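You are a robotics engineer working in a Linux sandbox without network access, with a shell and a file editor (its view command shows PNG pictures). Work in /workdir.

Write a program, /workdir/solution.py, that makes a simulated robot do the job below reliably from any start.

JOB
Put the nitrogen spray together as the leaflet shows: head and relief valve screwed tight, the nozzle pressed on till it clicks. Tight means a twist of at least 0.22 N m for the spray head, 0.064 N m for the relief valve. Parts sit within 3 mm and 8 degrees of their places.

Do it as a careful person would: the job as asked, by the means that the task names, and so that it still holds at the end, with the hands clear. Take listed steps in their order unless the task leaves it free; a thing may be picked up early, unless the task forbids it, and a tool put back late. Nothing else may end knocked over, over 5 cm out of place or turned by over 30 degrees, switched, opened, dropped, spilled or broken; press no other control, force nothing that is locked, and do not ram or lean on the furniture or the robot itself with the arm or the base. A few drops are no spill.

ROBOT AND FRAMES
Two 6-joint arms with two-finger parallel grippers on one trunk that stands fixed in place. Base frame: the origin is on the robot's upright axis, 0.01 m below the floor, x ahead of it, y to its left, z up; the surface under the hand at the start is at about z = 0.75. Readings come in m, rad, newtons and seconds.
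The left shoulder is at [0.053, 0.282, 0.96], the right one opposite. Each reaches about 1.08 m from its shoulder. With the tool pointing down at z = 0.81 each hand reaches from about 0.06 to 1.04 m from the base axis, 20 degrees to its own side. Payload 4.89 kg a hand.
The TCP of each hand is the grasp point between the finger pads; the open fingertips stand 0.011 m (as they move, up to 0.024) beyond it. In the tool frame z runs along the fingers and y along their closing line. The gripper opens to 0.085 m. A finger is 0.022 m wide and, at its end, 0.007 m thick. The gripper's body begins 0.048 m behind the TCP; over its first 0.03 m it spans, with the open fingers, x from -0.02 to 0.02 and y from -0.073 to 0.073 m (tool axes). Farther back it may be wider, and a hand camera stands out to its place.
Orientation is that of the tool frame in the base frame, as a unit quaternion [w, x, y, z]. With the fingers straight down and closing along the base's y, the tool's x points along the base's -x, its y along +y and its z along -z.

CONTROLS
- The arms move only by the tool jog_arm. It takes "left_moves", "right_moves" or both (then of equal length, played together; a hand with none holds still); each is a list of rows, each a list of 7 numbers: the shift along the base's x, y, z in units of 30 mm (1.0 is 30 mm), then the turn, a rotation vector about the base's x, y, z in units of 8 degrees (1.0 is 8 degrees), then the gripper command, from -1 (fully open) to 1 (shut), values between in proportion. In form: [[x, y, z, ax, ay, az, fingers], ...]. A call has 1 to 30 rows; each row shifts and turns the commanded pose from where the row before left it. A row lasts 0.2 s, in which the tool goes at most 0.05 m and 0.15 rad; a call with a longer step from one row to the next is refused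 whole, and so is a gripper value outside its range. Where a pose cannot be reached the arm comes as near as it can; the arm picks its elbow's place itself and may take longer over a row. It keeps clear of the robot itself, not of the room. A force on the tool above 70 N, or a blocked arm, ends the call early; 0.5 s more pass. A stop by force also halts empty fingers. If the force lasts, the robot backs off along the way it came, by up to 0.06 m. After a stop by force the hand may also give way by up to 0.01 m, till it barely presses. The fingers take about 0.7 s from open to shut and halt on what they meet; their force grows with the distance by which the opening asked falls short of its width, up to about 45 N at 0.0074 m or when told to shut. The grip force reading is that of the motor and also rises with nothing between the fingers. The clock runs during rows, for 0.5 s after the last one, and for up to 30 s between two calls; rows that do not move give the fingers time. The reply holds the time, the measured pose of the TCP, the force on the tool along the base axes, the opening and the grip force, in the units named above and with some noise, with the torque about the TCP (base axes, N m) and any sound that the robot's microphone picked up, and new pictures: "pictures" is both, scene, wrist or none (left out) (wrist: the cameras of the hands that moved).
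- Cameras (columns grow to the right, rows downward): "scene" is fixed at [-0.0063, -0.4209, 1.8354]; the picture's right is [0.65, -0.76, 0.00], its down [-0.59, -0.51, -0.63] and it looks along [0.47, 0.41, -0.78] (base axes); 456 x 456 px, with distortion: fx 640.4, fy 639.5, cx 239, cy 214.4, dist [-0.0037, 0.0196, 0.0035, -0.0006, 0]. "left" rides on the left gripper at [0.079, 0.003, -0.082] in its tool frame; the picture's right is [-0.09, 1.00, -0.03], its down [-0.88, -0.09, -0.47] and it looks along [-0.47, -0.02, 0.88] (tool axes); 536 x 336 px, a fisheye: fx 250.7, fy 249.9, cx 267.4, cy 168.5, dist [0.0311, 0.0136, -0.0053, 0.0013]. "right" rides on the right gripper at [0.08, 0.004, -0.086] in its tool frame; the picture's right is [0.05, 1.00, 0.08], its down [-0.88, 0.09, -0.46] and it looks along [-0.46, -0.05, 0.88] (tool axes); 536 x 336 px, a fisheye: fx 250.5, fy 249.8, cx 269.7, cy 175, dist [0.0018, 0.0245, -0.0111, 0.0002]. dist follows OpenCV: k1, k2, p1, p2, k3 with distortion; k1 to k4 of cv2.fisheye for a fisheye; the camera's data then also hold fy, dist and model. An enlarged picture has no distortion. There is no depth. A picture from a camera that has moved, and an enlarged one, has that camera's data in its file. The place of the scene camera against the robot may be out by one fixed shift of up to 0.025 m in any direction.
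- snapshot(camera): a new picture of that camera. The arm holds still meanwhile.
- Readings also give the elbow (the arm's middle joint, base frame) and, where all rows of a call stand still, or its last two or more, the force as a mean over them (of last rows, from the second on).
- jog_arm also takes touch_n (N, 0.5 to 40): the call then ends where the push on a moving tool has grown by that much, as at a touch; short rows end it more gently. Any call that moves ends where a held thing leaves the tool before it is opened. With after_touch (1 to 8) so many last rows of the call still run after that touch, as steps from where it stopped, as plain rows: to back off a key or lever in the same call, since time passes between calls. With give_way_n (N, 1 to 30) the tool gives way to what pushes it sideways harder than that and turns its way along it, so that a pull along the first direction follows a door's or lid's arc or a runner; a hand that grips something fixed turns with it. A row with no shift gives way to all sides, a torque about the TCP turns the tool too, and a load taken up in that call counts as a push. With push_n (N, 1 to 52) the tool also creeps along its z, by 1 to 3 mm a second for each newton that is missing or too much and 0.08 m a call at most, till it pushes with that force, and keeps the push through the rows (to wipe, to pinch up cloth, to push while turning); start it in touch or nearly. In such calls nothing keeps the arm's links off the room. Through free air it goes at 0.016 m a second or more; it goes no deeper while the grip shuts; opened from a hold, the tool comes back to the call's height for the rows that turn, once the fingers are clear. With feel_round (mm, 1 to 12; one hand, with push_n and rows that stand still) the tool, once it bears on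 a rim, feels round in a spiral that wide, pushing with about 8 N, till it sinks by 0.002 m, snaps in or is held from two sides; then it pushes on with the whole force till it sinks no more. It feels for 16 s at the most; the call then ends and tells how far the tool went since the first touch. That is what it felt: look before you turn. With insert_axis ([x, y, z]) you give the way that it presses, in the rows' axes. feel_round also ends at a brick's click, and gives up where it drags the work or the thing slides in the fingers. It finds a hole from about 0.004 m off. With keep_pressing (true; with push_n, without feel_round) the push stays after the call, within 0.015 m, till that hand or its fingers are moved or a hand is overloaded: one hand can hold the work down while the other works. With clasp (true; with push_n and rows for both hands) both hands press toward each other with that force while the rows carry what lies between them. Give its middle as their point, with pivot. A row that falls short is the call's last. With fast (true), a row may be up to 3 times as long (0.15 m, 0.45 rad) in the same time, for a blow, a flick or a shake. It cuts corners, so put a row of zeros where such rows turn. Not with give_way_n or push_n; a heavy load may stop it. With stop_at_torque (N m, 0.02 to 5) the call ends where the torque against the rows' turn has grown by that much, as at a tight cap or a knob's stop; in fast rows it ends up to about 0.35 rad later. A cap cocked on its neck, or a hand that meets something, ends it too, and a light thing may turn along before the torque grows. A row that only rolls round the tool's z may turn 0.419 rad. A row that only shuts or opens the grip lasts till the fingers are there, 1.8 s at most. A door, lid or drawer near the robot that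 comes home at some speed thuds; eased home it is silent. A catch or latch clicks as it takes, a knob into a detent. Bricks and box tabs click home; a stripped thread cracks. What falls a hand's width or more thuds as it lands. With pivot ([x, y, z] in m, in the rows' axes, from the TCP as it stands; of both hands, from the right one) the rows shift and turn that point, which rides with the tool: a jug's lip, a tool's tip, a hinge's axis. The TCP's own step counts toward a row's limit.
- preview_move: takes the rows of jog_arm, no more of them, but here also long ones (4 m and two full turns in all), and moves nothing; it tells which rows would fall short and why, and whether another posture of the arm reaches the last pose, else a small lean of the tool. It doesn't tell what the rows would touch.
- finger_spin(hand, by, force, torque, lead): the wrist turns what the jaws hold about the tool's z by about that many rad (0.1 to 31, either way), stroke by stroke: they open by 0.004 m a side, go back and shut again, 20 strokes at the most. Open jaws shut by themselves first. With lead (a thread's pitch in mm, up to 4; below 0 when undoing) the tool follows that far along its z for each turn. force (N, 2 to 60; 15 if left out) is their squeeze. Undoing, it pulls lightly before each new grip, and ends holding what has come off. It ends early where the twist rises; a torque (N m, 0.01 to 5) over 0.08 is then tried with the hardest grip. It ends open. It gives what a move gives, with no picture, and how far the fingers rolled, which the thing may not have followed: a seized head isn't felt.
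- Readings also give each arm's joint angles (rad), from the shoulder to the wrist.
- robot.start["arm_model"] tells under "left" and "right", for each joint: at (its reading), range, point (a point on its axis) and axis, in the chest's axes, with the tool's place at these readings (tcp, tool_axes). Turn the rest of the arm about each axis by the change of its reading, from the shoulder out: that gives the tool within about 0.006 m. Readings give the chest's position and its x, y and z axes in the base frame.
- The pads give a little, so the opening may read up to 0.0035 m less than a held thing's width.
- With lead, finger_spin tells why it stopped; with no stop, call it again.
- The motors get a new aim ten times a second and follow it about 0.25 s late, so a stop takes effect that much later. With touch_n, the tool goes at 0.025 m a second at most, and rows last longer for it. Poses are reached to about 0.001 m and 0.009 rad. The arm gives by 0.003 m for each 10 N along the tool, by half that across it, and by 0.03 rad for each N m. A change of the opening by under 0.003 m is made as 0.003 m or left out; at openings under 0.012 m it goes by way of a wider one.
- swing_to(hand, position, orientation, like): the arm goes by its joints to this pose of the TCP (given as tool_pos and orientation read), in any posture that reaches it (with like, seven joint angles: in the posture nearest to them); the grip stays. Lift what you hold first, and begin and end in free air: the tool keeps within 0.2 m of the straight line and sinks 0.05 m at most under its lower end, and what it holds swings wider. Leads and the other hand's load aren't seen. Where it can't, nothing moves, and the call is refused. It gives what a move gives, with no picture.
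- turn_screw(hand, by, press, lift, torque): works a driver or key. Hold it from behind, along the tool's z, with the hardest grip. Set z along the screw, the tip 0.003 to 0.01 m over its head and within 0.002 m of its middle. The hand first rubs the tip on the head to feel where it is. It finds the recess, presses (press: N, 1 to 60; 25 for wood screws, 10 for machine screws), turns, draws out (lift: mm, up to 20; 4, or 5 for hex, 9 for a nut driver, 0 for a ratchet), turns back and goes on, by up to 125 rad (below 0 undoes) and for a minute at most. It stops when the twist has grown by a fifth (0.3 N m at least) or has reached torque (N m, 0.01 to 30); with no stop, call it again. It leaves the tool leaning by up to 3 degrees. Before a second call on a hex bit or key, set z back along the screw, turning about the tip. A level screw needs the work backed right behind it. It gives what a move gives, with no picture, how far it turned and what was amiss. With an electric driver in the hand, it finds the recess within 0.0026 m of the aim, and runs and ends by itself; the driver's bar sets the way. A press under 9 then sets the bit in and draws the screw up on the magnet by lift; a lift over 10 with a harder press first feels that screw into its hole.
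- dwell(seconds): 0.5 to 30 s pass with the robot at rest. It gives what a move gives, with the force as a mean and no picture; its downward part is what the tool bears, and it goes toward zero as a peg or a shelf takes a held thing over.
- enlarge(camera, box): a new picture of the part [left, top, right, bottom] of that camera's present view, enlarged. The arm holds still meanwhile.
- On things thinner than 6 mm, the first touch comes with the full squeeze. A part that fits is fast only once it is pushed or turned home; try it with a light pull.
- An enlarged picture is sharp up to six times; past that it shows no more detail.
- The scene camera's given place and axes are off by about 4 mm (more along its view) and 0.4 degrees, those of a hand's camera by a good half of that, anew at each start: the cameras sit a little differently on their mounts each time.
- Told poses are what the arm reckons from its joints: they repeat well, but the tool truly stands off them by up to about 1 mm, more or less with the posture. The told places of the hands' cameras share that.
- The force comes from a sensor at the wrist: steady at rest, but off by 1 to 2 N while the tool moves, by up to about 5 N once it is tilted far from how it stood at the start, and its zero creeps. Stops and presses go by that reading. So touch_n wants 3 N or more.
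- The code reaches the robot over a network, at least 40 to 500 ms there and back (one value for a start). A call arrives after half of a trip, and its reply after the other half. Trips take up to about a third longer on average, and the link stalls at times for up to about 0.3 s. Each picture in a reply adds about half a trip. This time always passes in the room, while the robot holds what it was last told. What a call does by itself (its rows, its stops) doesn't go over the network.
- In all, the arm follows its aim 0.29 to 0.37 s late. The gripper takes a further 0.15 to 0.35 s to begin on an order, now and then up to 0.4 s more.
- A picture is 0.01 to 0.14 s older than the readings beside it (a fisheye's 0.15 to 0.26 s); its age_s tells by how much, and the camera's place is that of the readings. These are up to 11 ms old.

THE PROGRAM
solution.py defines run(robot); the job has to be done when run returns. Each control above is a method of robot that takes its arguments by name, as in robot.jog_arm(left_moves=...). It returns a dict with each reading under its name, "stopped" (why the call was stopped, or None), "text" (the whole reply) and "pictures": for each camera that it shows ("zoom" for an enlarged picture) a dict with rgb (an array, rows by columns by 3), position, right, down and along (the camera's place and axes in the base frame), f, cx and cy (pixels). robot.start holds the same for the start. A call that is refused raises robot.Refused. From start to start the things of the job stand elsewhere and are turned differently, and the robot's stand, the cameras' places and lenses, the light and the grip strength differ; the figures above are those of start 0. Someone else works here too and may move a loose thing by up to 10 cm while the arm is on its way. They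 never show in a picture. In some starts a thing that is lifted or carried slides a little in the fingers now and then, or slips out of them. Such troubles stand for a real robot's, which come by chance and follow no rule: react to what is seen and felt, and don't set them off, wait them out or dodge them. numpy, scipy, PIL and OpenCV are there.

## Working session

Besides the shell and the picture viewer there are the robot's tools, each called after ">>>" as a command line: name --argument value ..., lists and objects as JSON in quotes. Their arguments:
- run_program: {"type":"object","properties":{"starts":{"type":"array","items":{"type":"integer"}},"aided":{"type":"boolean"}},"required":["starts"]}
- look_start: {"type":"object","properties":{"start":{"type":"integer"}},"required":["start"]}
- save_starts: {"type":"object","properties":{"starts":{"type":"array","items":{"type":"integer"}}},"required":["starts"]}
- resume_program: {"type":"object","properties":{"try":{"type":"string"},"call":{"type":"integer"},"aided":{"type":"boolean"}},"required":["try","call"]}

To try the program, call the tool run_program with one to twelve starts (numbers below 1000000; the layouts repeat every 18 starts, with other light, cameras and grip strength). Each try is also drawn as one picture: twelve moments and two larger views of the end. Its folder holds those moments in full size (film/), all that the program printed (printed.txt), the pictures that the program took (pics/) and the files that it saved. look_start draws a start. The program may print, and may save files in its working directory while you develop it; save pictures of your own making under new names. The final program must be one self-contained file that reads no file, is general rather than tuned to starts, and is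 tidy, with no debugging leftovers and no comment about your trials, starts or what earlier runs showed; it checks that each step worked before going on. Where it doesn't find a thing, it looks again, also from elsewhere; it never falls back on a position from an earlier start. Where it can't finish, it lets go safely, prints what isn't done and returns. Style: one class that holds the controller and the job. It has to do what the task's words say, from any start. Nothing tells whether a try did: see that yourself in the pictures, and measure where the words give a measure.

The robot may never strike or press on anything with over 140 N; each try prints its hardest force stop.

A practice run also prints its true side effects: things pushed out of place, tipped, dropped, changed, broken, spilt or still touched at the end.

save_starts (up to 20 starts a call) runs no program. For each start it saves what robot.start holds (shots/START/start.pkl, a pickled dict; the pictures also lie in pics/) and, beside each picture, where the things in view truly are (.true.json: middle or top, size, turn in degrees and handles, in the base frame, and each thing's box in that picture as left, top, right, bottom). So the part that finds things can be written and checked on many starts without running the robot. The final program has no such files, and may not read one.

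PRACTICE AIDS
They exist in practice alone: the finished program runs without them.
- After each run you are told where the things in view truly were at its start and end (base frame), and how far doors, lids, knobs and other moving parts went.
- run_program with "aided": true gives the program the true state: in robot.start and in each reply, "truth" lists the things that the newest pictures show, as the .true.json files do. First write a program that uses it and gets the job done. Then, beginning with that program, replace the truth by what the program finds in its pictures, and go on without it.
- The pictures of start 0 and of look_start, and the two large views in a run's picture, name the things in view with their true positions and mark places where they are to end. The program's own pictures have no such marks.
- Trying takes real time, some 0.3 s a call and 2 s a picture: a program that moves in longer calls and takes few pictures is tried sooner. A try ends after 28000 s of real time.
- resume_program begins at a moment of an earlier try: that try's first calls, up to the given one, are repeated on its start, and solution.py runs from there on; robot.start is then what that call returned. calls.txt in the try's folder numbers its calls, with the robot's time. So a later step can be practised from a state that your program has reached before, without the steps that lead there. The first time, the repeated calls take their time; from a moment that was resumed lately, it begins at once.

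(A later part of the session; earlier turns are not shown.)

```bash
cd /workdir; ls; ls dev runs | head -100; wc -l dev/*.py; nproc; free -g
```

```text
dev
pics
runs
shots
solution.py
start0
view
dev:
aid.py
base.py
e1.py
e2.py
e3.py
mont.py
o.sh
off.py
p0.py
p0b.py
p0c.py
p1.py
p2a.py
p2b.py
p2c.py
show.py
t1.py
tile.py

runs:
002_start1
003_start1
004_start1
005_start1
006_start0
006_start14
006_start17
007_start1
007_start10
007_start11
007_start12
007_start14
007_start15
007_start17
007_start2
007_start3
007_start6
007_start8
007_start9
   58 dev/aid.py
   67 dev/base.py
   24 dev/e1.py
   34 dev/e2.py
   41 dev/e3.py
   16 dev/mont.py
   31 dev/off.py
  120 dev/p0.py
   24 dev/p0b.py
   15 dev/p0c.py
  187 dev/p1.py
   46 dev/p2a.py
  126 dev/p2b.py
  106 dev/p2c.py
   10 dev/show.py
   25 dev/t1.py
   12 dev/tile.py
  942 total
2
               total        used        free      shared  buff/cache   available
Mem:               3           0           3           0           0           3
Swap:              0           0           0
```

```bash
cd /workdir/dev; cat p0.py p0b.py p0c.py
```

```text
"""Assembles the nitrogen spray: sealing ring, dip tube, head, relief valve, nozzle."""

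import heapq
import itertools
from types import SimpleNamespace as Record

import cv2
import numpy as np
from numpy import pi, radians
from numpy.linalg import inv
from scipy import ndimage
from scipy.optimize import least_squares
from scipy.spatial import ConvexHull
from scipy.spatial.transform import Rotation

X, Y, Z = np.eye(3)
HANDS = ("left", "right")
OTHER = {"left": "right", "right": "left"}
WIDE_OPEN = 0.085
LEAFLET_WIDTH, LEAFLET_HEIGHT = 0.42, 0.265
SHIFT = np.eye(6)[:3]


def norm(v):
    return np.linalg.norm(v, axis=-1)


def unit(v):
    return v / np.maximum(norm(v), 1e-12)[..., None]


def dot(a, b):
    return (a * b).sum(axis=-1)


def heading(angle):
    return np.stack([np.cos(angle), np.sin(angle), np.zeros_like(angle, float)], axis=-1)


def bearing(v):
    return np.arctan2(v[..., 1], v[..., 0])


def wrap(angle):
    return (angle + pi) % (2 * pi) - pi


def turned(vector):
    return Rotation.from_rotvec(vector).as_matrix()


def turn_between(a, b):
    """Rotation vector, in base axes, that takes pose a to pose b."""
    return Rotation.from_matrix(b[..., :3, :3] @ np.swapaxes(a[..., :3, :3], -1, -2)).as_rotvec()


def pose_of(place=np.zeros(3), axes=np.eye(3)):
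    """4 x 4 pose, or a stack of them."""
    place = np.asarray(place, float)
    pose = np.zeros(np.broadcast_shapes(place.shape[:-1], axes.shape[:-2]) + (4, 4))
    pose[..., :3, :3], pose[..., :3, 3], pose[..., 3, 3] = axes, place, 1
    return pose


def axes_of(z, x):
    """Axes with the given z, and x as near to the given x as may be."""
    z, x = np.broadcast_arrays(unit(z), x)
    y = unit(np.cross(z, x))
    return np.stack([np.cross(y, z), y, z], axis=-1)


def shifted(pose, shift):
    return pose_of(pose[..., :3, 3] + shift, pose[..., :3, :3])


def spun(pose, angle):
    """The pose turned about its own z."""
    return pose @ pose_of(axes=turned(np.multiply.outer(angle, Z)))


def placed(pose, points):
    return points @ np.swapaxes(pose[..., :3, :3], -1, -2) + pose[..., None, :3, 3]


def finger_length(opening):
    """How far the fingertips stand beyond the TCP."""
    return np.interp(opening, [0, 0.008, 0.02, 0.04, 0.06, 0.085],
                     [0.0238, 0.0242, 0.0239, 0.0223, 0.0187, 0.0106])


def hand_spheres(opening):
    """Gripper and camera as rows of x, y, z, radius in the tool frame; pads first."""
    half, tip = opening / 2, finger_length(opening)
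    swing = np.interp(opening, [0, WIDE_OPEN], [0.68, -0.12])
    knuckle = np.array([0.0306 + 0.0317 * np.cos(swing), -0.084 + 0.0317 * np.sin(swing)])
    outer, inner = np.array([half + 0.0253, tip - 0.051]), np.array([half + 0.0078, tip - 0.045])
    quarter = [(x, half + 0.0035, tip - back, 0.0037) for x in (0.0025, 0.0078) for back in (0.0035, 0.010)]
    quarter += [(0.006, half + r, tip - back, r) for back, r in ((0.018, 0.0055), (0.029, 0.0065))]
    quarter += [(0.006, *p, 0.008) for p in np.linspace(outer, knuckle, 4)]
    quarter += [(0.012, *p, 0.008) for p in np.linspace(inner, (0.0127, -0.077), 4)[:3]]
    spheres = [(i * x, j * y, z, r) for x, y, z, r in quarter for i in (1, -1) for j in (1, -1)]
    spheres += [(0, y, -0.085, 0.029) for y in (0.017, -0.017)]
    spheres += [(0, 0, -0.104, 0.042), (0, 0, -0.13, 0.043), (-0.036, 0, -0.125, 0.02)]
    spheres += [(0.055, 0, -0.112, 0.017), (0.085, 0, -0.096, 0.025)]
    return np.array(spheres)


def cylinder_gap(points, start, end, radius):
    """Signed distance of points from a flat-ended cylinder."""
    axis, off = unit(end - start), points - (start + end) / 2
    along = off @ axis
    out = np.sqrt(np.maximum(dot(off, off) - along ** 2, 0)) - radius
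    along = np.abs(along) - norm(end - start) / 2
    return np.hypot(np.maximum(out, 0), np.maximum(along, 0)) + np.minimum(np.maximum(out, along), 0)


def grid(low, high, step):
    return np.stack(np.meshgrid(*[np.arange(a, b, step) for a, b in zip(low, high)], indexing="ij"), axis=-1)


def lathe(*profile, x=0.0):
    """Points of a round body about an upright axis, from (radius, height) pairs in mm."""
    around = heading(np.arange(48) * pi / 24)
    return np.vstack([radius * around + [x, 0, height] for radius, height in profile]) / 1000


def box(xs, ys, zs):
    return np.array(list(itertools.product(xs, ys, zs))) / 1000


def piece(points, tint=None):
    """A convex piece of a thing, and the colour that sets it off from its ground."""
    solid = np.ptp(points, axis=0).min() > 0
    faces = np.unique(ConvexHull(points).equations.round(6), axis=0) if solid else None
    return Record(points=points, tint=tint, faces=faces)


def hidden_by(faces, eye, points):
    """Whether a convex body lies between the eye and each point."""
    a, b = faces[:, :3] @ eye + faces[:, 3] - 0.0003, points @ faces[:, :3].T + faces[:, 3] - 0.0003
    share = a / (a - b + 1e-12)
    return np.where(b < a, share, 0).max(axis=1) < np.minimum(np.where(b > a, share, 1).min(axis=1), 1)


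SHAPES = {
    "board": [piece(box((-250, 250), (-110, 110), (0,)), "board")],
    "canister": [piece(lathe((10.9, 121)), "dark")],
    "ring": [piece(lathe((27, 0), (27.5, 1), (27.5, 4), (27, 5)), "red")],
    "tube": [piece(lathe((6, 100), (6, 116)), "brass"), piece(lathe((2.5, 0), (2.5, 90)), "brass"),
             piece(lathe((15, 97), (15, 100))), piece(lathe((7, 89), (10.5, 97)))],
    "valve": [piece(lathe((8.6, 0), (9, 1), (9, 10), (8.6, 18), (6, 21), (0, 22)), "brass")],
    "nozzle": [piece(lathe((6.5, 0), (6.5, 19), (3, 24)), "blue"),
               piece(lathe((1.5, 24), (1.5, 40))),
               piece(lathe((1.5, 7), (1.5, 37))[:, ::-1] + 0.0465 * Z)],
    "head": [piece(lathe((28, 0), (28, 35)), "dark"), piece(box((-26, 26), (-8, 8), (35, 47))),
             piece(lathe((2.8, 47), (2.8, 54), (1.6, 56), x=-18), "brass")],
}
```

```bash
cd /workdir/dev; cat p1.py
```

```text
class SprayAssembly:
    """Controls both arms and their cameras, and does the job."""

    def __init__(self, robot):
        self.robot = robot
        self.reading = dict(robot.start)
        self.random = np.random.default_rng(0)
        self.arms = {hand: self.measure_arm(hand) for hand in HANDS}
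        self.floor = 0.77
        self.leaflet = np.array([[-1, 0, 0, -0.33], [0, 0, 1, 1.02]])
        self.solids = {}

    # ---------------------------------------------------------------- arms

    def measure_arm(self, hand):
        model, picture = self.reading["arm_model"][hand], self.reading["pictures"][hand]
        base, shoulder, _, elbow, forearm_end, knuckle, _ = np.array(model["point"])
        across = np.array(model["axis"][1])
        tcp, along = np.array(model["tcp"]), np.array(model["tool_axes"][2])
        tool = self.tool(hand)
        camera = pose_of(picture["position"], np.array([picture[k] for k in ("right", "down", "along")]).T)
        return Record(
            base=base + self.reading["chest position"], offset=(knuckle - base) @ across,
            upper=norm(np.cross(elbow - shoulder, across)), fore=norm(np.cross(forearm_end - elbow, across)),
            link=norm(np.cross(tcp - knuckle, along)), length=(tcp - knuckle) @ along,
            wrist=1, aim=tool, opening=WIDE_OPEN, load=np.zeros((0, 4)), lens=picture, mount=inv(tool) @ camera)

    def tool(self, hand):
        w, x, y, z = self.reading[f"{hand}_orientation"]
        return pose_of(self.reading[f"{hand}_tool_pos"], Rotation.from_quat([x, y, z, w]).as_matrix())

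    def width(self, hand):
        return self.reading[f"{hand}_gripper_width"]

    def posture(self, hand, poses, wrist=None):
        """For a stack of tool poses: whether each is reached, its joints, and the arm as spheres."""
        arm = self.arms[hand]
        wrist, side = wrist or arm.wrist, np.sign(arm.offset)
        x, z = poses[:, :3, 0], poses[:, :3, 2]
        centre = poses[:, :3, 3] - arm.length * z
        off = centre - arm.base
        pan = bearing(off) - np.arcsin(np.clip(arm.offset / norm(off[:, :2]), -1, 1))
        ahead, inward = heading(pan), side * heading(pan + pi / 2)
        link = wrist * side * unit(np.cross(z, inward))
        knuckle = centre - arm.link * link
        out, up = dot(knuckle - arm.base, ahead), knuckle[:, 2] - arm.base[2]
        fold = np.arccos(np.clip((out ** 2 + up ** 2 - arm.upper ** 2 - arm.fore ** 2)
                                 / (2 * arm.upper * arm.fore), -1, 1))
        lean = np.arctan2(out, up) - np.arctan2(arm.fore * np.sin(fold), arm.upper + arm.fore * np.cos(fold))
        nod = lean + fold + wrap(np.arctan2(link[:, 2], dot(link, ahead)) + pi / 4) - pi / 4
        bend = np.arccos(np.clip(dot(z, inward), -1, 1))
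        roll = np.arctan2(dot(np.cross(x, link), z), -dot(x, link))
        joints = np.stack([side * pan, lean, 0 * pan, fold, nod, wrist * bend, side * roll], axis=-1)
        reached = (fold > 0.22) & (fold < 2.6) & (out > 0.15) & (np.sin(bend) > 0.25) & (abs(roll) < 2.98)

        elbow = arm.base + arm.upper * (np.sin(lean)[:, None] * ahead + np.cos(lean)[:, None] * Z)
        wide = abs(arm.offset) * inward
        links = [(arm.base + wide, elbow + wide, 0.066, 9), (elbow + 1.25 * wide, elbow, 0.078, 4),
                 (elbow, knuckle - wide, 0.056, 10), (knuckle - 1.2 * wide, knuckle, 0.054, 5),
                 (knuckle - 0.025 * link, centre, 0.054, 4), (centre - 0.025 * z, centre + 0.085 * z, 0.05, 4)]
        points = np.concatenate([np.linspace(a, b, count, axis=1) for a, b, _, count in links], axis=1)
        radii = np.concatenate([[radius] * count for *_, radius, count in links])
        return reached, joints, points, radii

    def gap(self, points, ignore=()):
        """Distance of points from the things that stand on the table."""
        gap = (points @ self.leaflet[:, :3].T - self.leaflet[:, 3]).max(axis=-1)
        for name, cylinders in self.solids.items():
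            for cylinder in cylinders if name not in ignore else ():
                gap = np.minimum(gap, cylinder_gap(points, *cylinder))
        return gap

    def clearance(self, hand, poses, opening=None, ignore=(), load=None, alone=False, wrist=None):
        """Free room round arm, hand and load at each pose; -1 where it is out of reach."""
        poses = poses.reshape(-1, 4, 4)
        reached, _, points, radii = self.posture(hand, poses, wrist)
        result = np.full(len(poses), -1.0)
        if not reached.any():
            return result
        own = hand_spheres(self.width(hand) if opening is None else opening)
        spheres = np.vstack([self.arms[hand].load if load is None else load, own])
        may_touch_down = len(spheres) - len(own) + 24
        points = np.concatenate([placed(poses[reached], spheres[:, :3]), points[reached]], axis=1)
        radii = np.concatenate([spheres[:, 3], radii])
        height = points[..., 2] - self.floor
        height[:, :may_touch_down] += 0.03 * bool(ignore)
        gap = np.minimum(self.gap(points, ignore), height)
        if not alone:
            pose, spheres = self.tool(OTHER[hand]), hand_spheres(self.width(OTHER[hand]))[16:]
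            _, _, others, sizes = self.posture(OTHER[hand], pose[None])
            others, sizes = np.vstack([others[0], placed(pose, spheres[:, :3])]), np.append(sizes, spheres[:, 3])
            square = dot(points, points)[..., None] - 2 * points @ others.T + dot(others, others)
            gap = np.minimum(gap, (np.sqrt(np.abs(square)) - sizes).min(axis=-1))
        result[reached] = (gap - radii).min(axis=1)
        return result

    def line(self, hand, start, end, step=0.012):
        """Poses along a straight line, rolling the way round that the wrist allows."""
        a, b = start[:3, 2], end[:3, 2]
        swing = unit(np.cross(a, b)) * np.arctan2(norm(np.cross(a, b)), a @ b)
        rest = (turned(swing) @ start[:3, :3]).T @ end[:3, :3]
        wrist = self.posture(hand, np.array([start, end]))[1][:, 6] * np.sign(self.arms[hand].offset)
        roll = wrist[1] - wrist[0] + wrap(bearing(rest[:, 0]) - wrist[1] + wrist[0])
        shift = end[:3, 3] - start[:3, 3]
        count = int(max(norm(shift), 0.3 * np.hypot(norm(swing), roll)) / step) + 1
        share = np.linspace(0, 1, count + 1)[:, None]
        return spun(pose_of(start[:3, 3] + share * shift, turned(share * swing) @ start[:3, :3]), share[:, 0] * roll)

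    def route(self, hand, goal):
        """Corners of a free way to the goal, or None."""
        start, base = self.arms[hand].aim, self.arms[hand].base
        ends = np.array([start, goal])
        room = self.clearance(hand, ends)
        nodes = [start, goal]
        for end in ends:
            nodes += [shifted(end, -0.05 * end[:3, 2])]
            for lift, pull in ((0.04, 0), (0.09, 0), (0.15, 0), (0.22, 0), (0.09, 0.08), (0.2, 0.1), (0.3, 0.2)):
                place = end[:3, 3] + lift * Z + pull * unit(base - end[:3, 3])
                nodes += [pose_of(place, start[:3, :3]), pose_of(place, goal[:3, :3])]
        for _ in range(30):
            place = ends[self.random.integers(2), :3, 3] + self.random.uniform([-0.25, -0.25, 0], [0.1, 0.25, 0.3])
            nodes += [pose_of(place, axes_of(-Z, heading(self.random.uniform(-pi, pi))))]
        nodes = np.array(nodes)
        nodes = np.concatenate([ends, nodes[2:][self.clearance(hand, nodes[2:]) > 0.016]])
        need = np.append(np.minimum(room - 0.002, 0.014), np.full(len(nodes) - 2, 0.014))
        cost = norm(nodes[:, None, :3, 3] - nodes[:, :3, 3]) + 0.03
        cost += 0.1 * np.array([norm(turn_between(node, nodes)) for node in nodes])
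        queue, done = [(0, 0, [0])], set()
        while queue:
            _, spent, way = heapq.heappop(queue)
            if way[-1] in done:
                continue
            if len(way) > 1:
                poses = self.line(hand, nodes[way[-2]], nodes[way[-1]])
                least = max(min(need[way[-2:]]), -0.02)
                if any((self.clearance(hand, poses[first:-1:3]) < least).any() for first in (1, 2, 3)):
                    continue
            if way[-1] == 1:
                return nodes[way[1:]]
            done.add(way[-1])
            for k in set(range(len(nodes))) - done:
                further = spent + cost[way[-1], k]
                heapq.heappush(queue, (further + cost[k, 1], further, way + [k]))
        return None

    def call(self, control, **arguments):
        reply = getattr(self.robot, control)(**arguments)
        self.reading.update(reply)
        return reply

    def follow(self, hand, poses, rest=1, **options):
        """Jogs through the poses; returns why the robot stopped early, if it did."""
        arm = self.arms[hand]
        poses = np.array([arm.aim, *poses, *[poses[-1]] * rest])
        rows = np.column_stack([np.diff(poses[:, :3, 3], axis=0) / 0.03,
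                                turn_between(poses[:-1], poses[1:]) / radians(8),
                                np.full(len(poses) - 1, 1 - 2 * arm.opening / WIDE_OPEN)])
        for first in range(0, len(rows), 30):
            reply = self.call("jog_arm", **{f"{hand}_moves": rows[first:first + 30].tolist()}, **options)
            if reply["stopped"]:
                break
        now = self.tool(hand)
        on_track = norm(now[:3, 3] - poses[-1, :3, 3]) < 0.002 and norm(turn_between(now, poses[-1])) < 0.02
        arm.aim = poses[-1] if on_track and not reply["stopped"] else now
        return reply["stopped"]

    def move(self, hand, *corners, step=0.04, **options):
        """Straight lines from corner to corner."""
        corners = [self.arms[hand].aim, *corners]
        poses = np.concatenate([self.line(hand, a, b, step) for a, b in zip(corners, corners[1:])])
        return self.follow(hand, poses[1:], **options)

    def travel(self, hand, goal, **options):
        """Goes to the goal by a free way; tells whether it got there."""
        corners = self.route(hand, goal)
        return corners is not None and not self.move(hand, *corners, **options)

    def grip(self, hand, opening):
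        arm = self.arms[hand]
        arm.opening = float(np.clip(opening, 0, WIDE_OPEN))
        self.call("jog_arm", **{f"{hand}_moves": [[0, 0, 0, 0, 0, 0, 1 - 2 * arm.opening / WIDE_OPEN]]})
        return self.width(hand)

    def park(self, hand):
        side = np.sign(self.arms[hand].base[1])
        return self.travel(hand, pose_of([0.55, 0.55 * side, 1.12], axes_of(-Z, -X)))
```

```bash
cd /workdir/dev; cat p2a.py p2b.py p2c.py
```

```text
    def zoom(self, hand, point, size):
        """Enlarged picture of the hand's camera round a point, about size metres wide."""
        lens = self.arms[hand].lens
        ray = placed(inv(self.tool(hand) @ self.arms[hand].mount), point[None])[0]
        middle = [lens["cx"], lens["cy"]] + lens["f"] * unit(ray[:2]) * np.arctan2(norm(ray[:2]), ray[2])
        limit = np.array(lens["rgb"].shape[1::-1])
        half = int(np.clip(lens["f"] * np.arctan(size / 2 / norm(ray)), 43, limit.min() / 2))
        left, top = np.clip(middle.astype(int) - half, 0, limit - 2 * half).tolist()
        reply = self.call("enlarge", camera=hand, box=[left, top, left + 2 * half, top + 2 * half])
        return self.view_of(hand, reply["pictures"]["zoom"])

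    def viewpoints(self, hand, point, distance, ignore=()):
        """Tool poses from which the hand's camera has a free sight of the point, and the lines of sight."""
        arm = self.arms[hand]
        around = heading(np.arange(12) * pi / 6)
        sights = np.vstack([Z, *[np.cos(rise) * around + np.sin(rise) * Z for rise in radians([72, 55, 38])]])
        ray = point + np.linspace(0.03, distance, 20)[:, None, None] * sights
        sights = sights[self.gap(ray, ignore).min(axis=0) > 0.012]
        alongs = np.vstack([-Z, *[np.sin(tilt) * around[::2] - np.cos(tilt) * Z for tilt in radians([20, 38])]])
        axes = axes_of(alongs[:, None], around).reshape(-1, 3, 3)
        local = -sights @ axes
        inward = np.arctan2(-local[..., 0], local[..., 2])
        which, sight = np.nonzero((inward > radians(2)) & (inward < radians(21)) & (abs(local[..., 1]) < 0.42))
        eyes = point + distance * sights[sight]
        poses = pose_of(eyes - axes[which] @ arm.mount[:3, 3], axes[which])
        reached = self.posture(hand, poses)[0] & (poses[:, 2, 3] > self.floor + 0.09)
        return poses[reached], sights[sight][reached]

    def effort(self, hand, poses):
        """A measure of how far the arm has to move to each pose."""
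        joints = self.posture(hand, np.array([self.arms[hand].aim, *poses]))[1]
        return abs(joints[1:] - joints[0]) @ [0.5, 0.3, 0, 0.2, 0.15, 0.25, 0.25]

    def go_to_best(self, hand, poses, cost):
        """Travels to the cheapest of the poses that is free; returns its index, or None."""
        order, tries = np.argsort(cost)[:np.isfinite(cost).sum()], 0
        for first in range(0, len(order), 60):
            batch = order[first:first + 60]
            for index in batch[self.clearance(hand, poses[batch]) > 0.02][:2]:
                if self.travel(hand, poses[index], rest=6):
                    return index
                tries += 1
                if tries == 4:
                    return None
        return None

    def view_of(self, hand, picture):
        """A picture with its camera, its colours corrected, and the gripper's place in it."""
        camera = pose_of(picture["position"], np.array([picture[k] for k in ("right", "down", "along")]).T)
        half, tip = 500 * self.width(hand), 1000 * finger_length(self.width(hand))
        gripper = [box((-42, 42), (-45, 45), (-140, -78)), box((-21, 21), (-45, 45), (-80, -62))]
        for side in (1, -1):
            gripper += [box((-12, 12), (side * (half - 0.5), side * (half + 15)), (tip - 45, tip + 1)),
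                        box((-21, 21), (side * (half + 1), side * (half + 45)), (-85, tip - 37))]
        rgb = cv2.GaussianBlur(np.float32(picture["rgb"] / self.arms[hand].white), (0, 0), 0.8)
        return Record(hand=hand, camera=camera, f=picture["f"], middle=np.array([picture["cx"], picture["cy"]]),
                      rgb=rgb, tints={}, gripper=[piece(placed(self.tool(hand), p)).faces for p in gripper])

    def eye(self, view):
        return view.camera @ self.arms[view.hand].correction

    def project(self, view, points):
        eye = self.eye(view)
        ray = (points - eye[:3, 3]) @ eye[:3, :3]
        return view.middle + view.f * ray[..., :2] / np.maximum(ray[..., 2:], 1e-3)

    def sees(self, view, points, ignore=None):
        """Whether each point is in the picture, clear of the gripper and, with ignore, of the other things."""
        pixels, eye = self.project(view, points), self.eye(view)[:3, 3]
        seen = ((pixels > 3) & (pixels < np.array(view.rgb.shape[1::-1]) - 4)).all(axis=1)
        for faces in view.gripper:
            seen[seen] = ~hidden_by(faces, eye, points[seen])
        if ignore is not None:
            ray = points[seen] + np.arange(0.008, 0.16, 0.012)[:, None, None] * unit(eye - points[seen])
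            seen[seen] = self.gap(ray, ignore).min(axis=0) > 0
        return seen

    @staticmethod
    def tint(view, name):
        """How much each pixel has the named colour, from 0 to 1."""
        if name not in view.tints:
            red, green, blue = np.moveaxis(np.log(view.rgb + 12), -1, 0)
            bright = np.maximum(np.maximum(red, green), blue)
            measure = {
                "brass": lambda: np.minimum(np.minimum(red, green) - blue - 0.3, 2.3 * green - red - 1.3 * blue),
                "red": lambda: np.minimum(red - np.maximum(green, blue) - 0.35, red + 1.3 * blue - 2.3 * green),
                "blue": lambda: np.minimum(blue - green - 0.3, blue - red - 0.8),
                "board": lambda: 3 * (blue - red - 0.16),
                "dark": lambda: (np.median(bright) - bright - 0.6) / 3,
            }[name]()
            view.tints[name] = np.clip(0.5 + 2 * measure, 0, 1)
        return view.tints[name]

    @staticmethod
    def sample(image, pixels):
        return cv2.remap(image, np.float32(pixels), None, cv2.INTER_LINEAR, borderMode=cv2.BORDER_REPLICATE)

    def outline(self, view, name, pose):
        """Per piece: visible points of its outline in the thing's frame, and their outward normals in the picture."""
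        eye = placed(inv(pose), self.eye(view)[None, :3, 3])[0] / self.scale
        for part in SHAPES[name]:
            pixels = self.project(view, placed(pose, self.scale * part.points))
            loop = cv2.convexHull(np.float32(pixels), returnPoints=False)[:, 0]
            loop = np.append(loop, loop[0])
            sides = np.diff(pixels[loop], axis=0)
            length = np.append(0, np.cumsum(norm(sides)))
            stops = np.linspace(0, length[-1], int(np.clip(length[-1] / 6, 8, 80)) + 2)[1:-1]
            points = np.stack([np.interp(stops, length, part.points[loop, k]) for k in range(3)], axis=1)
            normals = unit(sides[np.searchsorted(length, stops) - 1] @ [[0, -1], [1, 0]])
            seen = self.sees(view, placed(pose, self.scale * points), self.neighbours(name))
            for other in SHAPES[name]:
                if other is not part and other.faces is not None:
                    seen &= ~hidden_by(other.faces, eye, points)
            if seen.any():
                yield part, self.scale * points[seen], normals[seen]

    def edges(self, view, name, pose, reach):
        """Rows of outline point, normal, the picture's edge along that normal, and whether there is one."""
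        rows = [np.zeros((0, 7))]
        span = int(max(reach * view.f / norm(pose[:3, 3] - view.camera[:3, 3]), 4))
        steps = np.arange(-span - 1, span + 2)
        for part, points, normals in self.outline(view, name, pose):
            pixels = self.project(view, placed(pose, points))
            across = pixels[:, None] + steps[:, None] * normals[:, None]
            aside = 1.5 * (normals @ [[0, 1], [-1, 0]])[:, None]
            colour = sum(self.sample(view.rgb, across + k * aside) for k in (-1, 0, 1)) / 3
            strength = norm(colour[:, 2:] - colour[:, :-2]) / (norm(colour.mean(axis=1))[:, None] + 40)
            if part.tint:
                tint = self.sample(self.tint(view, part.tint), across)
                fall = ndimage.uniform_filter1d(tint[:, :-2] - tint[:, 2:], 5, axis=1)
                strength = (strength + 0.5 * fall) * np.clip(fall / 0.06, 0, 1)
            best = 1 + (strength * np.exp(-(steps[1:-1] / span) ** 2))[:, 1:-1].argmax(axis=1)
            before, peak, after = (strength[np.arange(len(best)), best + k] for k in (-1, 0, 1))
            fine = np.clip((after - before) / np.maximum(4 * peak - 2 * before - 2 * after, 1e-6), -1, 1)
            rows.append(np.column_stack([points, normals, dot(normals, pixels) + best - span + fine, peak > 0.035]))
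        return np.vstack(rows)

    def misfit(self, view, pose, rows):
        return dot(rows[:, 3:5], self.project(view, placed(pose, rows[:, :3]))) - rows[:, 5]

    def fit(self, name, pose, views, freedom=np.eye(6), reaches=(0.004, 0.003, 0.002, 0.0012, 0.0007, 0, 0)):
        """Moves the pose till the thing's outline lies on the pictures' edges; also gives the share that does.

        freedom: rows of allowed motions, each a shift and a turn about the thing's middle, in base axes.
        """
        middle = self.scale * SHAPES[name][0].points.mean(axis=0)

        def moved(amounts):
            motion, pivot = amounts @ freedom, placed(pose, middle[None])[0]
            return pose_of(pivot + motion[:3], turned(motion[3:] / 0.02)) @ shifted(pose, -pivot)

        def misfits(amounts):
            trial = moved(amounts)
            return np.concatenate([self.misfit(view, trial, rows) for view, rows in zip(views, found)])

        still = np.zeros(len(freedom))
        for reach in reaches:
            found = [self.edges(view, name, pose, reach) for view in views]
            valid, errors, step = np.vstack(found)[:, 6], misfits(still), still
            if valid.sum() < 8:
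                return pose, 0.0
            slopes = np.column_stack([(misfits(1e-5 * e) - errors) / 1e-5 for e in np.eye(len(freedom))])
            for _ in range(4):
                weights = valid / (1 + ((errors + slopes @ step) / max(0.7, 1500 * reach)) ** 2)
                step = -np.linalg.solve(slopes.T * weights @ slopes + 1e6 * np.eye(len(freedom)),
                                        slopes.T @ (weights * errors))
            pose = moved(step)
        return pose, float(np.mean(valid * np.exp(-(misfits(still) / 2) ** 2)))

    def neighbours(self, name):
        return (name,)

    def vote(self, views, points, measure, ignore=None):
        """Per view and point, the measure's picture value there; NaN where the point is not seen."""
        flat = points.reshape(-1, 3)
        values = np.full((len(views), len(flat)), np.nan)
        for row, view in zip(values, views):
            seen = self.sees(view, flat, ignore)
            column, line = np.round(self.project(view, flat[seen])).astype(int).T
            row[seen] = measure(view)[line, column]
        return values.reshape(len(views), *points.shape[:-1])

    def rough_board(self, views):
        """Pose of the largest blue-green patch on the table, or None."""
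        cells = grid([0.4, -0.6, 0.75], [1.05, 0.6, 0.751], 0.006)[:, :, 0]
        votes = self.vote(views, cells, lambda view: self.tint(view, "board") * (self.tint(view, "dark") < 0.6))
        patches, count = ndimage.label(ndimage.binary_opening((votes > 0.5).any(axis=0), iterations=3))
        if count == 0:
            return None
        patch = cells[patches == 1 + np.bincount(patches.ravel())[1:].argmax()]
        middle, sides, angle = cv2.minAreaRect(np.float32(patch[:, :2]))
        if not 0.35 < max(sides) < 0.65:
            return None
        return spun(pose_of([*middle, 0.75]), radians(angle + 90 * (sides[1] > sides[0])))

    def find_bores(self, views):
        """The two dark round openings high over the board: the canister's and the tube stand's."""
        cells = placed(self.board, grid([-0.22, -0.15, 0.075], [0.22, 0.15, 0.145], 0.004))
        rim = 0.0135 * heading(np.arange(8) * pi / 4)
        contrast = []
        for view in views:
            light = np.log(view.rgb.mean(axis=2) + 12)
            around = [self.sample(light, self.project(view, cells.reshape(len(cells), -1, 3) + off)) for off in
                      [*rim, *(0.3 * rim[::2])]]
            step = (np.min(around[:8], axis=0) - np.max(around[8:], axis=0)).reshape(cells.shape[:3])
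            contrast.append(ndimage.maximum_filter(np.clip(step, 0, 1), (3, 3, 1)))
        score, tops = ndimage.gaussian_filter(np.sqrt(contrast).mean(axis=0), 1), []
        for _ in range(2):
            best = np.unravel_index(score.argmax(), score.shape)
            tops.append((cells[best], score[best]))
            score[norm((cells - cells[best])[..., :2]) < 0.04] = 0
        return tops + [(score.max(),)]

    def find_leaflet(self, views):
        """Half-spaces that enclose the leaning leaflet, from its print seen in pairs of pictures; or None."""
        sift, points = cv2.SIFT_create(contrastThreshold=0.02), [np.zeros((0, 3))]
        marks = [sift.detectAndCompute(cv2.convertScaleAbs(view.rgb[..., 1], alpha=160 / np.median(view.rgb)), None)
                 for view in views]
        for pair in itertools.combinations([k for k, mark in enumerate(marks) if len(mark[0]) > 2], 2):
            matches = cv2.BFMatcher().knnMatch(marks[pair[0]][1], marks[pair[1]][1], k=2)
            matches = [(a.queryIdx, a.trainIdx) for a, b in matches if a.distance < 0.8 * b.distance]
            if matches:
                pixels = [np.array([marks[k][0][i].pt for i in column]) for k, column in zip(pair, zip(*matches))]
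                crossing, miss = self.intersect([views[k] for k in pair], pixels)
                points.append(crossing[miss < 0.002])
        points = np.vstack(points)
        points = points[(abs(points[:, 2] - self.floor - 0.16) < 0.14) & (norm(points - self.board[:3, 3]) < 0.65)
                        & (abs(placed(inv(self.board), points)[:, 1]) > 0.13)]
        if len(points) < 30:
            return None
        a, b, c = points[self.random.integers(len(points), size=(3, 300))]
        near = abs(dot(points[:, None] - a, unit(np.cross(b - a, c - a) + 1e-9 * Z))) < 0.005
        points = points[near[:, near.sum(axis=0).argmax()]]
        middle = points.mean(axis=0)
        normal = np.linalg.eigh(np.cov(points.T))[1][:, 0]
        normal *= np.sign(normal[2])
        along = unit(np.cross(normal, Z))
        back = np.cross(along, Z)
        low, high = np.sort(points @ along)[[2, -3]]
        print('   n',len(points),'lean',np.degrees(np.arcsin(normal[2])).round(1),'yaw',np.degrees(bearing(along)).round(1),'w',(high-low).round(3),'top',(points[:,2].max()-self.floor).round(3))
        if len(points) < 30 or normal[2] > 0.8:
            return None
        spare = np.clip(LEAFLET_WIDTH - high + low, 0.03, None)
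        top = max(self.floor + LEAFLET_HEIGHT, np.sort(points[:, 2])[-3] + 0.015)
        rear = back @ middle + (top - middle[2]) * normal[2] / norm(normal[:2]) + 0.06
        return np.array([[*normal, normal @ middle + 0.002], [*along, high + spare], [*-along, spare - low],
                         [*Z, top], [*back, rear]])

    def intersect(self, views, pixels):
        """Where the rays through matching pixels of the views meet, and by how much they miss."""
        eyes = np.array([self.eye(view) for view in views])
        rays = np.array([unit(np.insert((at - view.middle) / view.f, 2, 1, axis=-1) @ eye[:3, :3].T)
                         for view, at, eye in zip(views, pixels, eyes)])
        flatten = np.eye(3) * (1 + 1e-9) - rays[..., None] * rays[..., None, :]
        origins = eyes[:, None, :3, 3:]
        crossing = np.linalg.solve(flatten.sum(axis=0), (flatten @ origins).sum(axis=0))
        return crossing[..., 0], norm((flatten @ (crossing - origins))[..., 0]).max(axis=0)

    def solve_camera(self, hand, views, canister):
        """Corrects the camera's place on the hand so that all views of the canister's bore agree."""
        arm, found = self.arms[hand], []
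        for view in views:
            pose, share = self.fit("canister", canister, [view], SHIFT, (0.01, 0.008, 0.005, 0.003, 0.001, 0, 0))
            if share > 0.7:
                found.append((view, self.edges(view, "canister", pose, 0)))

        def misfits(x):
            arm.correction = pose_of(x[:3], turned(x[3:6]))
            pose = shifted(canister, x[6:9]) @ np.diag([1 + x[9], 1 + x[9], 1, 1])
            return np.concatenate([self.misfit(view, pose, rows) * np.sqrt(60 / len(rows)) for view, rows in found]
                                  + [x[:6] * 2000])

        if len(found) < 5:
            return None
        x = least_squares(misfits, np.zeros(10), loss="soft_l1").x
        error = np.median(abs(misfits(x)))
        return placed(shifted(canister, x[6:9]), 0.121 * self.scale * Z[None])[0], self.scale * (1 + x[9]), error, len(found), x
```

```bash
cd /workdir/dev; cat aid.py e3.py off.py o.sh show.py tile.py
```

```text
import pickle, time
np.set_printoptions(precision=4, suppress=True, linewidth=170)
class Aid(SprayAssembly):
    def __init__(s,robot,start=None):
        if 'arm_model' not in robot.start:
            d=pickle.load(open(f'/workdir/shots/{start}/start.pkl','rb'))
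            now=robot.start; fake=Record(start=d)
            super().__init__(fake); s.robot=robot; s.T={}; s.log=[]; s.tag=''
            s.call('dwell',seconds=.5)
            for h in HANDS:
                s.arms[h].aim=s.tool(h); s.arms[h].opening=0 if s.reading[h+'_finger_force']>10 else min(.085,s.width(h))
                s.arms[h].wrist=int(np.sign(s.reading[h+'_joint angles'][5]))
            for c in ('scene','left'): s.call('snapshot',camera=c)
        else:
            super().__init__(robot); s.T={}; s.log=[]; s.tag=''
        for t in robot.start.get('truth') or []: s.T[t['name']]=t
    def call(s,control,**a):
        r=super().call(control,**a)
        for t in r.get('truth') or []: s.T[t['name']]=t
        if r['stopped']: print('STOP',r['stopped'])
        ex=[l for l in r['text'].split('\n') if not l.startswith(('left','right','chest','time_s','taken')) and 'times; it has' not in l and l!=r['stopped']]
        if ex: print('TEXT',ex)
        return r
    def view_of(s,hand,pic):
        s.log.append(dict(tag=s.tag,hand=hand,pic=pic,tool={h:s.tool(h) for h in HANDS},width={h:s.width(h) for h in HANDS},T=dict(s.T)))
        return pic
    def save(s): pickle.dump(s.log,open('log.pkl','wb'))
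    def st(s,h,tag=''):
        r=s.reading; print(tag,'t',r['time_s'],s.tool(h)[:3,3],'yaw %.1f'%np.degrees(bearing(s.tool(h)[:3,0])),'err',(s.tool(h)-s.arms[h].aim)[:3,3]*1000,'F',r[h+'_contact_force'],'T',r[h+'_wrist_torque'],'w',r[h+'_gripper_width'],r[h+'_finger_force'])
    def c(s,n): return np.array(s.T[n]['centre'])
    def world(s):
        T=s.T; c=s.c('spray canister'); z0,z1=T['spray canister']['foot_top_z']; s.zb=z0; s.floor=z0-.008; s.sc=(z1-z0)/.121
        s.top=np.array([c[0],c[1],z1]); foot=np.array([c[0],c[1],z0])
        s.solids={'can':[(foot,s.top,.033)]}
        if not hasattr(s,'byaw'): s.byaw=radians(T['spray canister']['yaw']); s.foot0=foot
        bx,by=heading(s.byaw),heading(s.byaw+pi/2)
        t=s.foot0-.145*bx+.095*by; s.solids['holder']=[(t,t+.103*Z,.022)]
        if 'spray head' in T: h=s.c('spray head'); s.solids['head']=[(h-.028*Z,h+.028*Z,.04)]
        if 'nitrogen spray leaflet' in T:
            L=T['nitrogen spray leaflet']; a=radians(L['yaw']); o=np.array(L['centre']); w,d,hh=L['size']
        else: a=s.byaw; o=s.foot0+.30*by; w,d,hh=.62,.2,.265
        o[2]=s.floor; lx,ly=heading(a),heading(a+pi/2); n=unit(-ly+.5*Z)
        s.leaflet=np.array([[*lx,lx@o+w/2],[*-lx,-lx@o+w/2],[*Z,o[2]+hh],[*ly,ly@o+d/2],[*n,n@(o-ly*d/2)]])
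    def look(s,h,point,dist,size,seen=(),want=None,ignore=()):
        P,S=s.viewpoints(h,point,dist,ignore)
        if not len(P): print('no view'); return None
        cost=s.effort(h,P)
        for d in seen: cost=cost+np.where(S@d>np.cos(radians(30)),5,0)
        if want is not None: cost=cost+3*norm(S-unit(np.array(want,float)))
        i=s.go_to_best(h,P,cost)
        if i is None: print('no way'); return None
        s.zoom(h,point,size); return S[i]
    def scene(s,X_,size):
        p=s.scenecam=getattr(s,'scenecam',None) or s.call('snapshot',camera='scene')['pictures']['scene']
        v=np.array([p['right'],p['down'],p['along']])@(X_-p['position']); u=p['f']*v[:2]/v[2]+[p['cx'],p['cy']]; a=size/2/v[2]*p['f']
        u=np.clip(u,a,456-a)
        s.view_of('scene',s.call('enlarge',camera='scene',box=[int(u[0]-a),int(u[1]-a),int(u[0]+a),int(u[1]+a)])['pictures']['zoom'])
def run(robot):
    s=Aid(robot)
    cy=s.c('sealing ring')[1]+(.14 if s.T.get('nitrogen spray leaflet',{'centre':[1]})['centre'][0]<.6 else -.14)
    t0=time.process_time()
    for h in HANDS:
        sd=1 if h=='left' else -1
        a=s.tool(h).copy(); a[2,3]=1.11; s.move(h,a)
    for h in HANDS:
        sd=1 if h=='left' else -1
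        s.tag='survey'
        for x,y in ((.56,.17),(.64,.26),(.72,.17)):
            g=pose_of([x,cy+sd*y,1.1],axes_of(-Z,sd*Y))
            if not s.travel(h,g,rest=4): print('no travel',h,x,y); continue
            s.view_of(h,s.call('snapshot',camera=h)['pictures'][h])
            s.zoom(h,np.array([.72,cy+sd*.1,.75]),.55)
    s.world()
    for h in HANDS:
        s.park(OTHER[h])
        s.tag='can'
        P,S=s.viewpoints(h,s.top,.17,('can',)); used=[]
        for k in range(5):
            cost=.3*s.effort(h,P)
            for u in used: cost=cost+(P[:,:3,:3]*u[:3,:3]).sum((1,2))+3*P[:,:3,2]@u[:3,2]
            i=s.go_to_best(h,P,cost)
            if i is None: print('no calib'); continue
            used.append(P[i]); s.zoom(h,s.top,.09)
        for n,size in (('sealing ring',.09),('dip tube',.15),('spray head',.1),('relief valve',.07),('spray nozzle',.08)):
            c=s.c(n)
            if (c[1]>0)!=(h=='left'): continue
            s.tag=n; seen=[]
            for k in range(3):
                d=s.look(h,c,.22,size,seen,ignore=('head',) if n=='spray head' else ())
                if d is not None: seen.append(d)
    print('cpu',time.process_time()-t0)
    s.save()
    s.park(h)
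    if robot.start['time_s']==0:
        E=[]
        for k in range(5):
            E.append((s.reading['time_s'],round(norm((s.tool(h)-s.arms[h].aim)[:3,3])*1000,1).item())); s.call('dwell',seconds=.5)
        print(E)
import pickle,glob,time,sys
np.set_printoptions(precision=4, suppress=True, linewidth=170)
def load(f):
    st=int(f.split('start')[1].split('/')[0])
    d=pickle.load(open(f'/workdir/shots/{st%18}/start.pkl','rb')); s=SprayAssembly(Record(start=d)); s.st=st
    s.L=[e for e in pickle.load(open(f,'rb')) if 'dist' not in e['pic'] and e['hand']!='scene']; s.T=s.L[-1]['T']
    for h in HANDS:
        px=np.vstack([e['pic']['rgb'][::6,::6].reshape(-1,3) for e in s.L if e['hand']==h and e['tag']=='survey']).astype(float)
        px=px[(px.sum(1)>np.median(px.sum(1)))&(px.max(1)<250)]
        s.arms[h].white=np.median(px/px.mean(1,keepdims=True),axis=0); s.arms[h].correction=np.eye(4)
    s.scale=.96
    return s
def views(s,tag,hand=None):
    out=[]
    for e in s.L:
        if e['tag']==tag and hand in (None,e['hand']):
            h=e['hand']; T=e['tool'][h]; s.reading[h+'_tool_pos']=T[:3,3]; s.reading[h+'_orientation']=Rotation.from_matrix(T[:3,:3]).as_quat(scalar_first=True); s.reading[h+'_gripper_width']=e['width'][h]
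            out.append(s.view_of(h,e['pic']))
    return out
def draw(s,v,name,pose,size=536,crop=True,txt=''):
    k=2; im=cv2.resize(np.clip(v.rgb*110/np.median(v.rgb),0,255).astype(np.uint8),None,fx=k,fy=k)
    r=s.edges(v,name,pose,0); px=(s.project(v,placed(pose,r[:,:3]))+.5)*k-.5; e=s.misfit(v,pose,r)
    for p,ok,x in zip(px,r[:,6],e): cv2.circle(im,tuple((p*8).astype(int)),12,(0,255,0) if ok and abs(x)<1.5 else (255,0,255),-1,cv2.LINE_AA,3)
    if crop and len(px):
        c=(px.min(0)+px.max(0))/2; a=int(min(np.ptp(px,axis=0).max()/2+25,len(im)/2)); c=np.clip(c,a,len(im)-a).astype(int); im=im[c[1]-a:c[1]+a,c[0]-a:c[0]+a]
    im=cv2.resize(im,(size,size),interpolation=cv2.INTER_AREA); cv2.putText(im,txt,(3,12),0,.45,(255,255,0)); return im
def tile(ims,n,f='a'):
    ims=list(ims)
    while len(ims)%n: ims.append(ims[0]*0)
    cv2.imwrite(f'/workdir/view/{f}.png',np.vstack([np.hstack(ims[i:i+n]) for i in range(0,len(ims),n)])[...,::-1])
FILES=sorted(glob.glob('/workdir/runs/007*/log.pkl'))
#!/bin/bash
cd /workdir; cat dev/p0.py dev/p0b.py dev/p0c.py dev/p1.py dev/p2*.py $(ls dev/p3*.py 2>/dev/null) dev/off.py - > /tmp/t.py; python3 /tmp/t.py
import pickle,sys,glob,numpy as np,cv2
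tag,k,size,n=sys.argv[1],eval(sys.argv[2]),int(sys.argv[3]),int(sys.argv[4])
ims=[]
for f in sorted(glob.glob(sys.argv[5] if len(sys.argv)>5 else 'runs/007*/log.pkl')):
    L=[e for e in pickle.load(open(f,'rb')) if e['tag']==tag and 'dist' not in e['pic']]
    for i in k:
        if i<len(L):
            im=cv2.resize(L[i]['pic']['rgb'],(size,size),interpolation=cv2.INTER_AREA); cv2.putText(im,f.split('/')[1][4:]+f' {i}',(3,12),0,.45,(255,255,0)); ims.append(im)
while len(ims)%n: ims.append(ims[0]*0)
cv2.imwrite('view/'+(sys.argv[6] if len(sys.argv)>6 else 'a')+'.png',np.vstack([np.hstack(ims[i:i+n]) for i in range(0,len(ims),n)])[...,::-1])
import sys
from PIL import Image, ImageDraw
import os
out=sys.argv[1]; n=int(sys.argv[2]); fs=sys.argv[3:]
ims=[Image.open(f).convert('RGB') for f in fs]
sc=float(os.environ.get('SC',1))
ims=[i.resize((int(i.width*sc),int(i.height*sc)),Image.LANCZOS) for i in ims]
w=max(i.width for i in ims);h=max(i.height for i in ims)
M=Image.new('RGB',(w*n,h*((len(ims)+n-1)//n)))
for k,i in enumerate(ims):
    M.paste(i,(k%n*w,k//n*h)); ImageDraw.Draw(M).text((k%n*w+3,k//n*h+2),fs[k].replace('runs/','').replace('pics/','').replace('.png',''),fill=(255,255,0))
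M.save(out)
```

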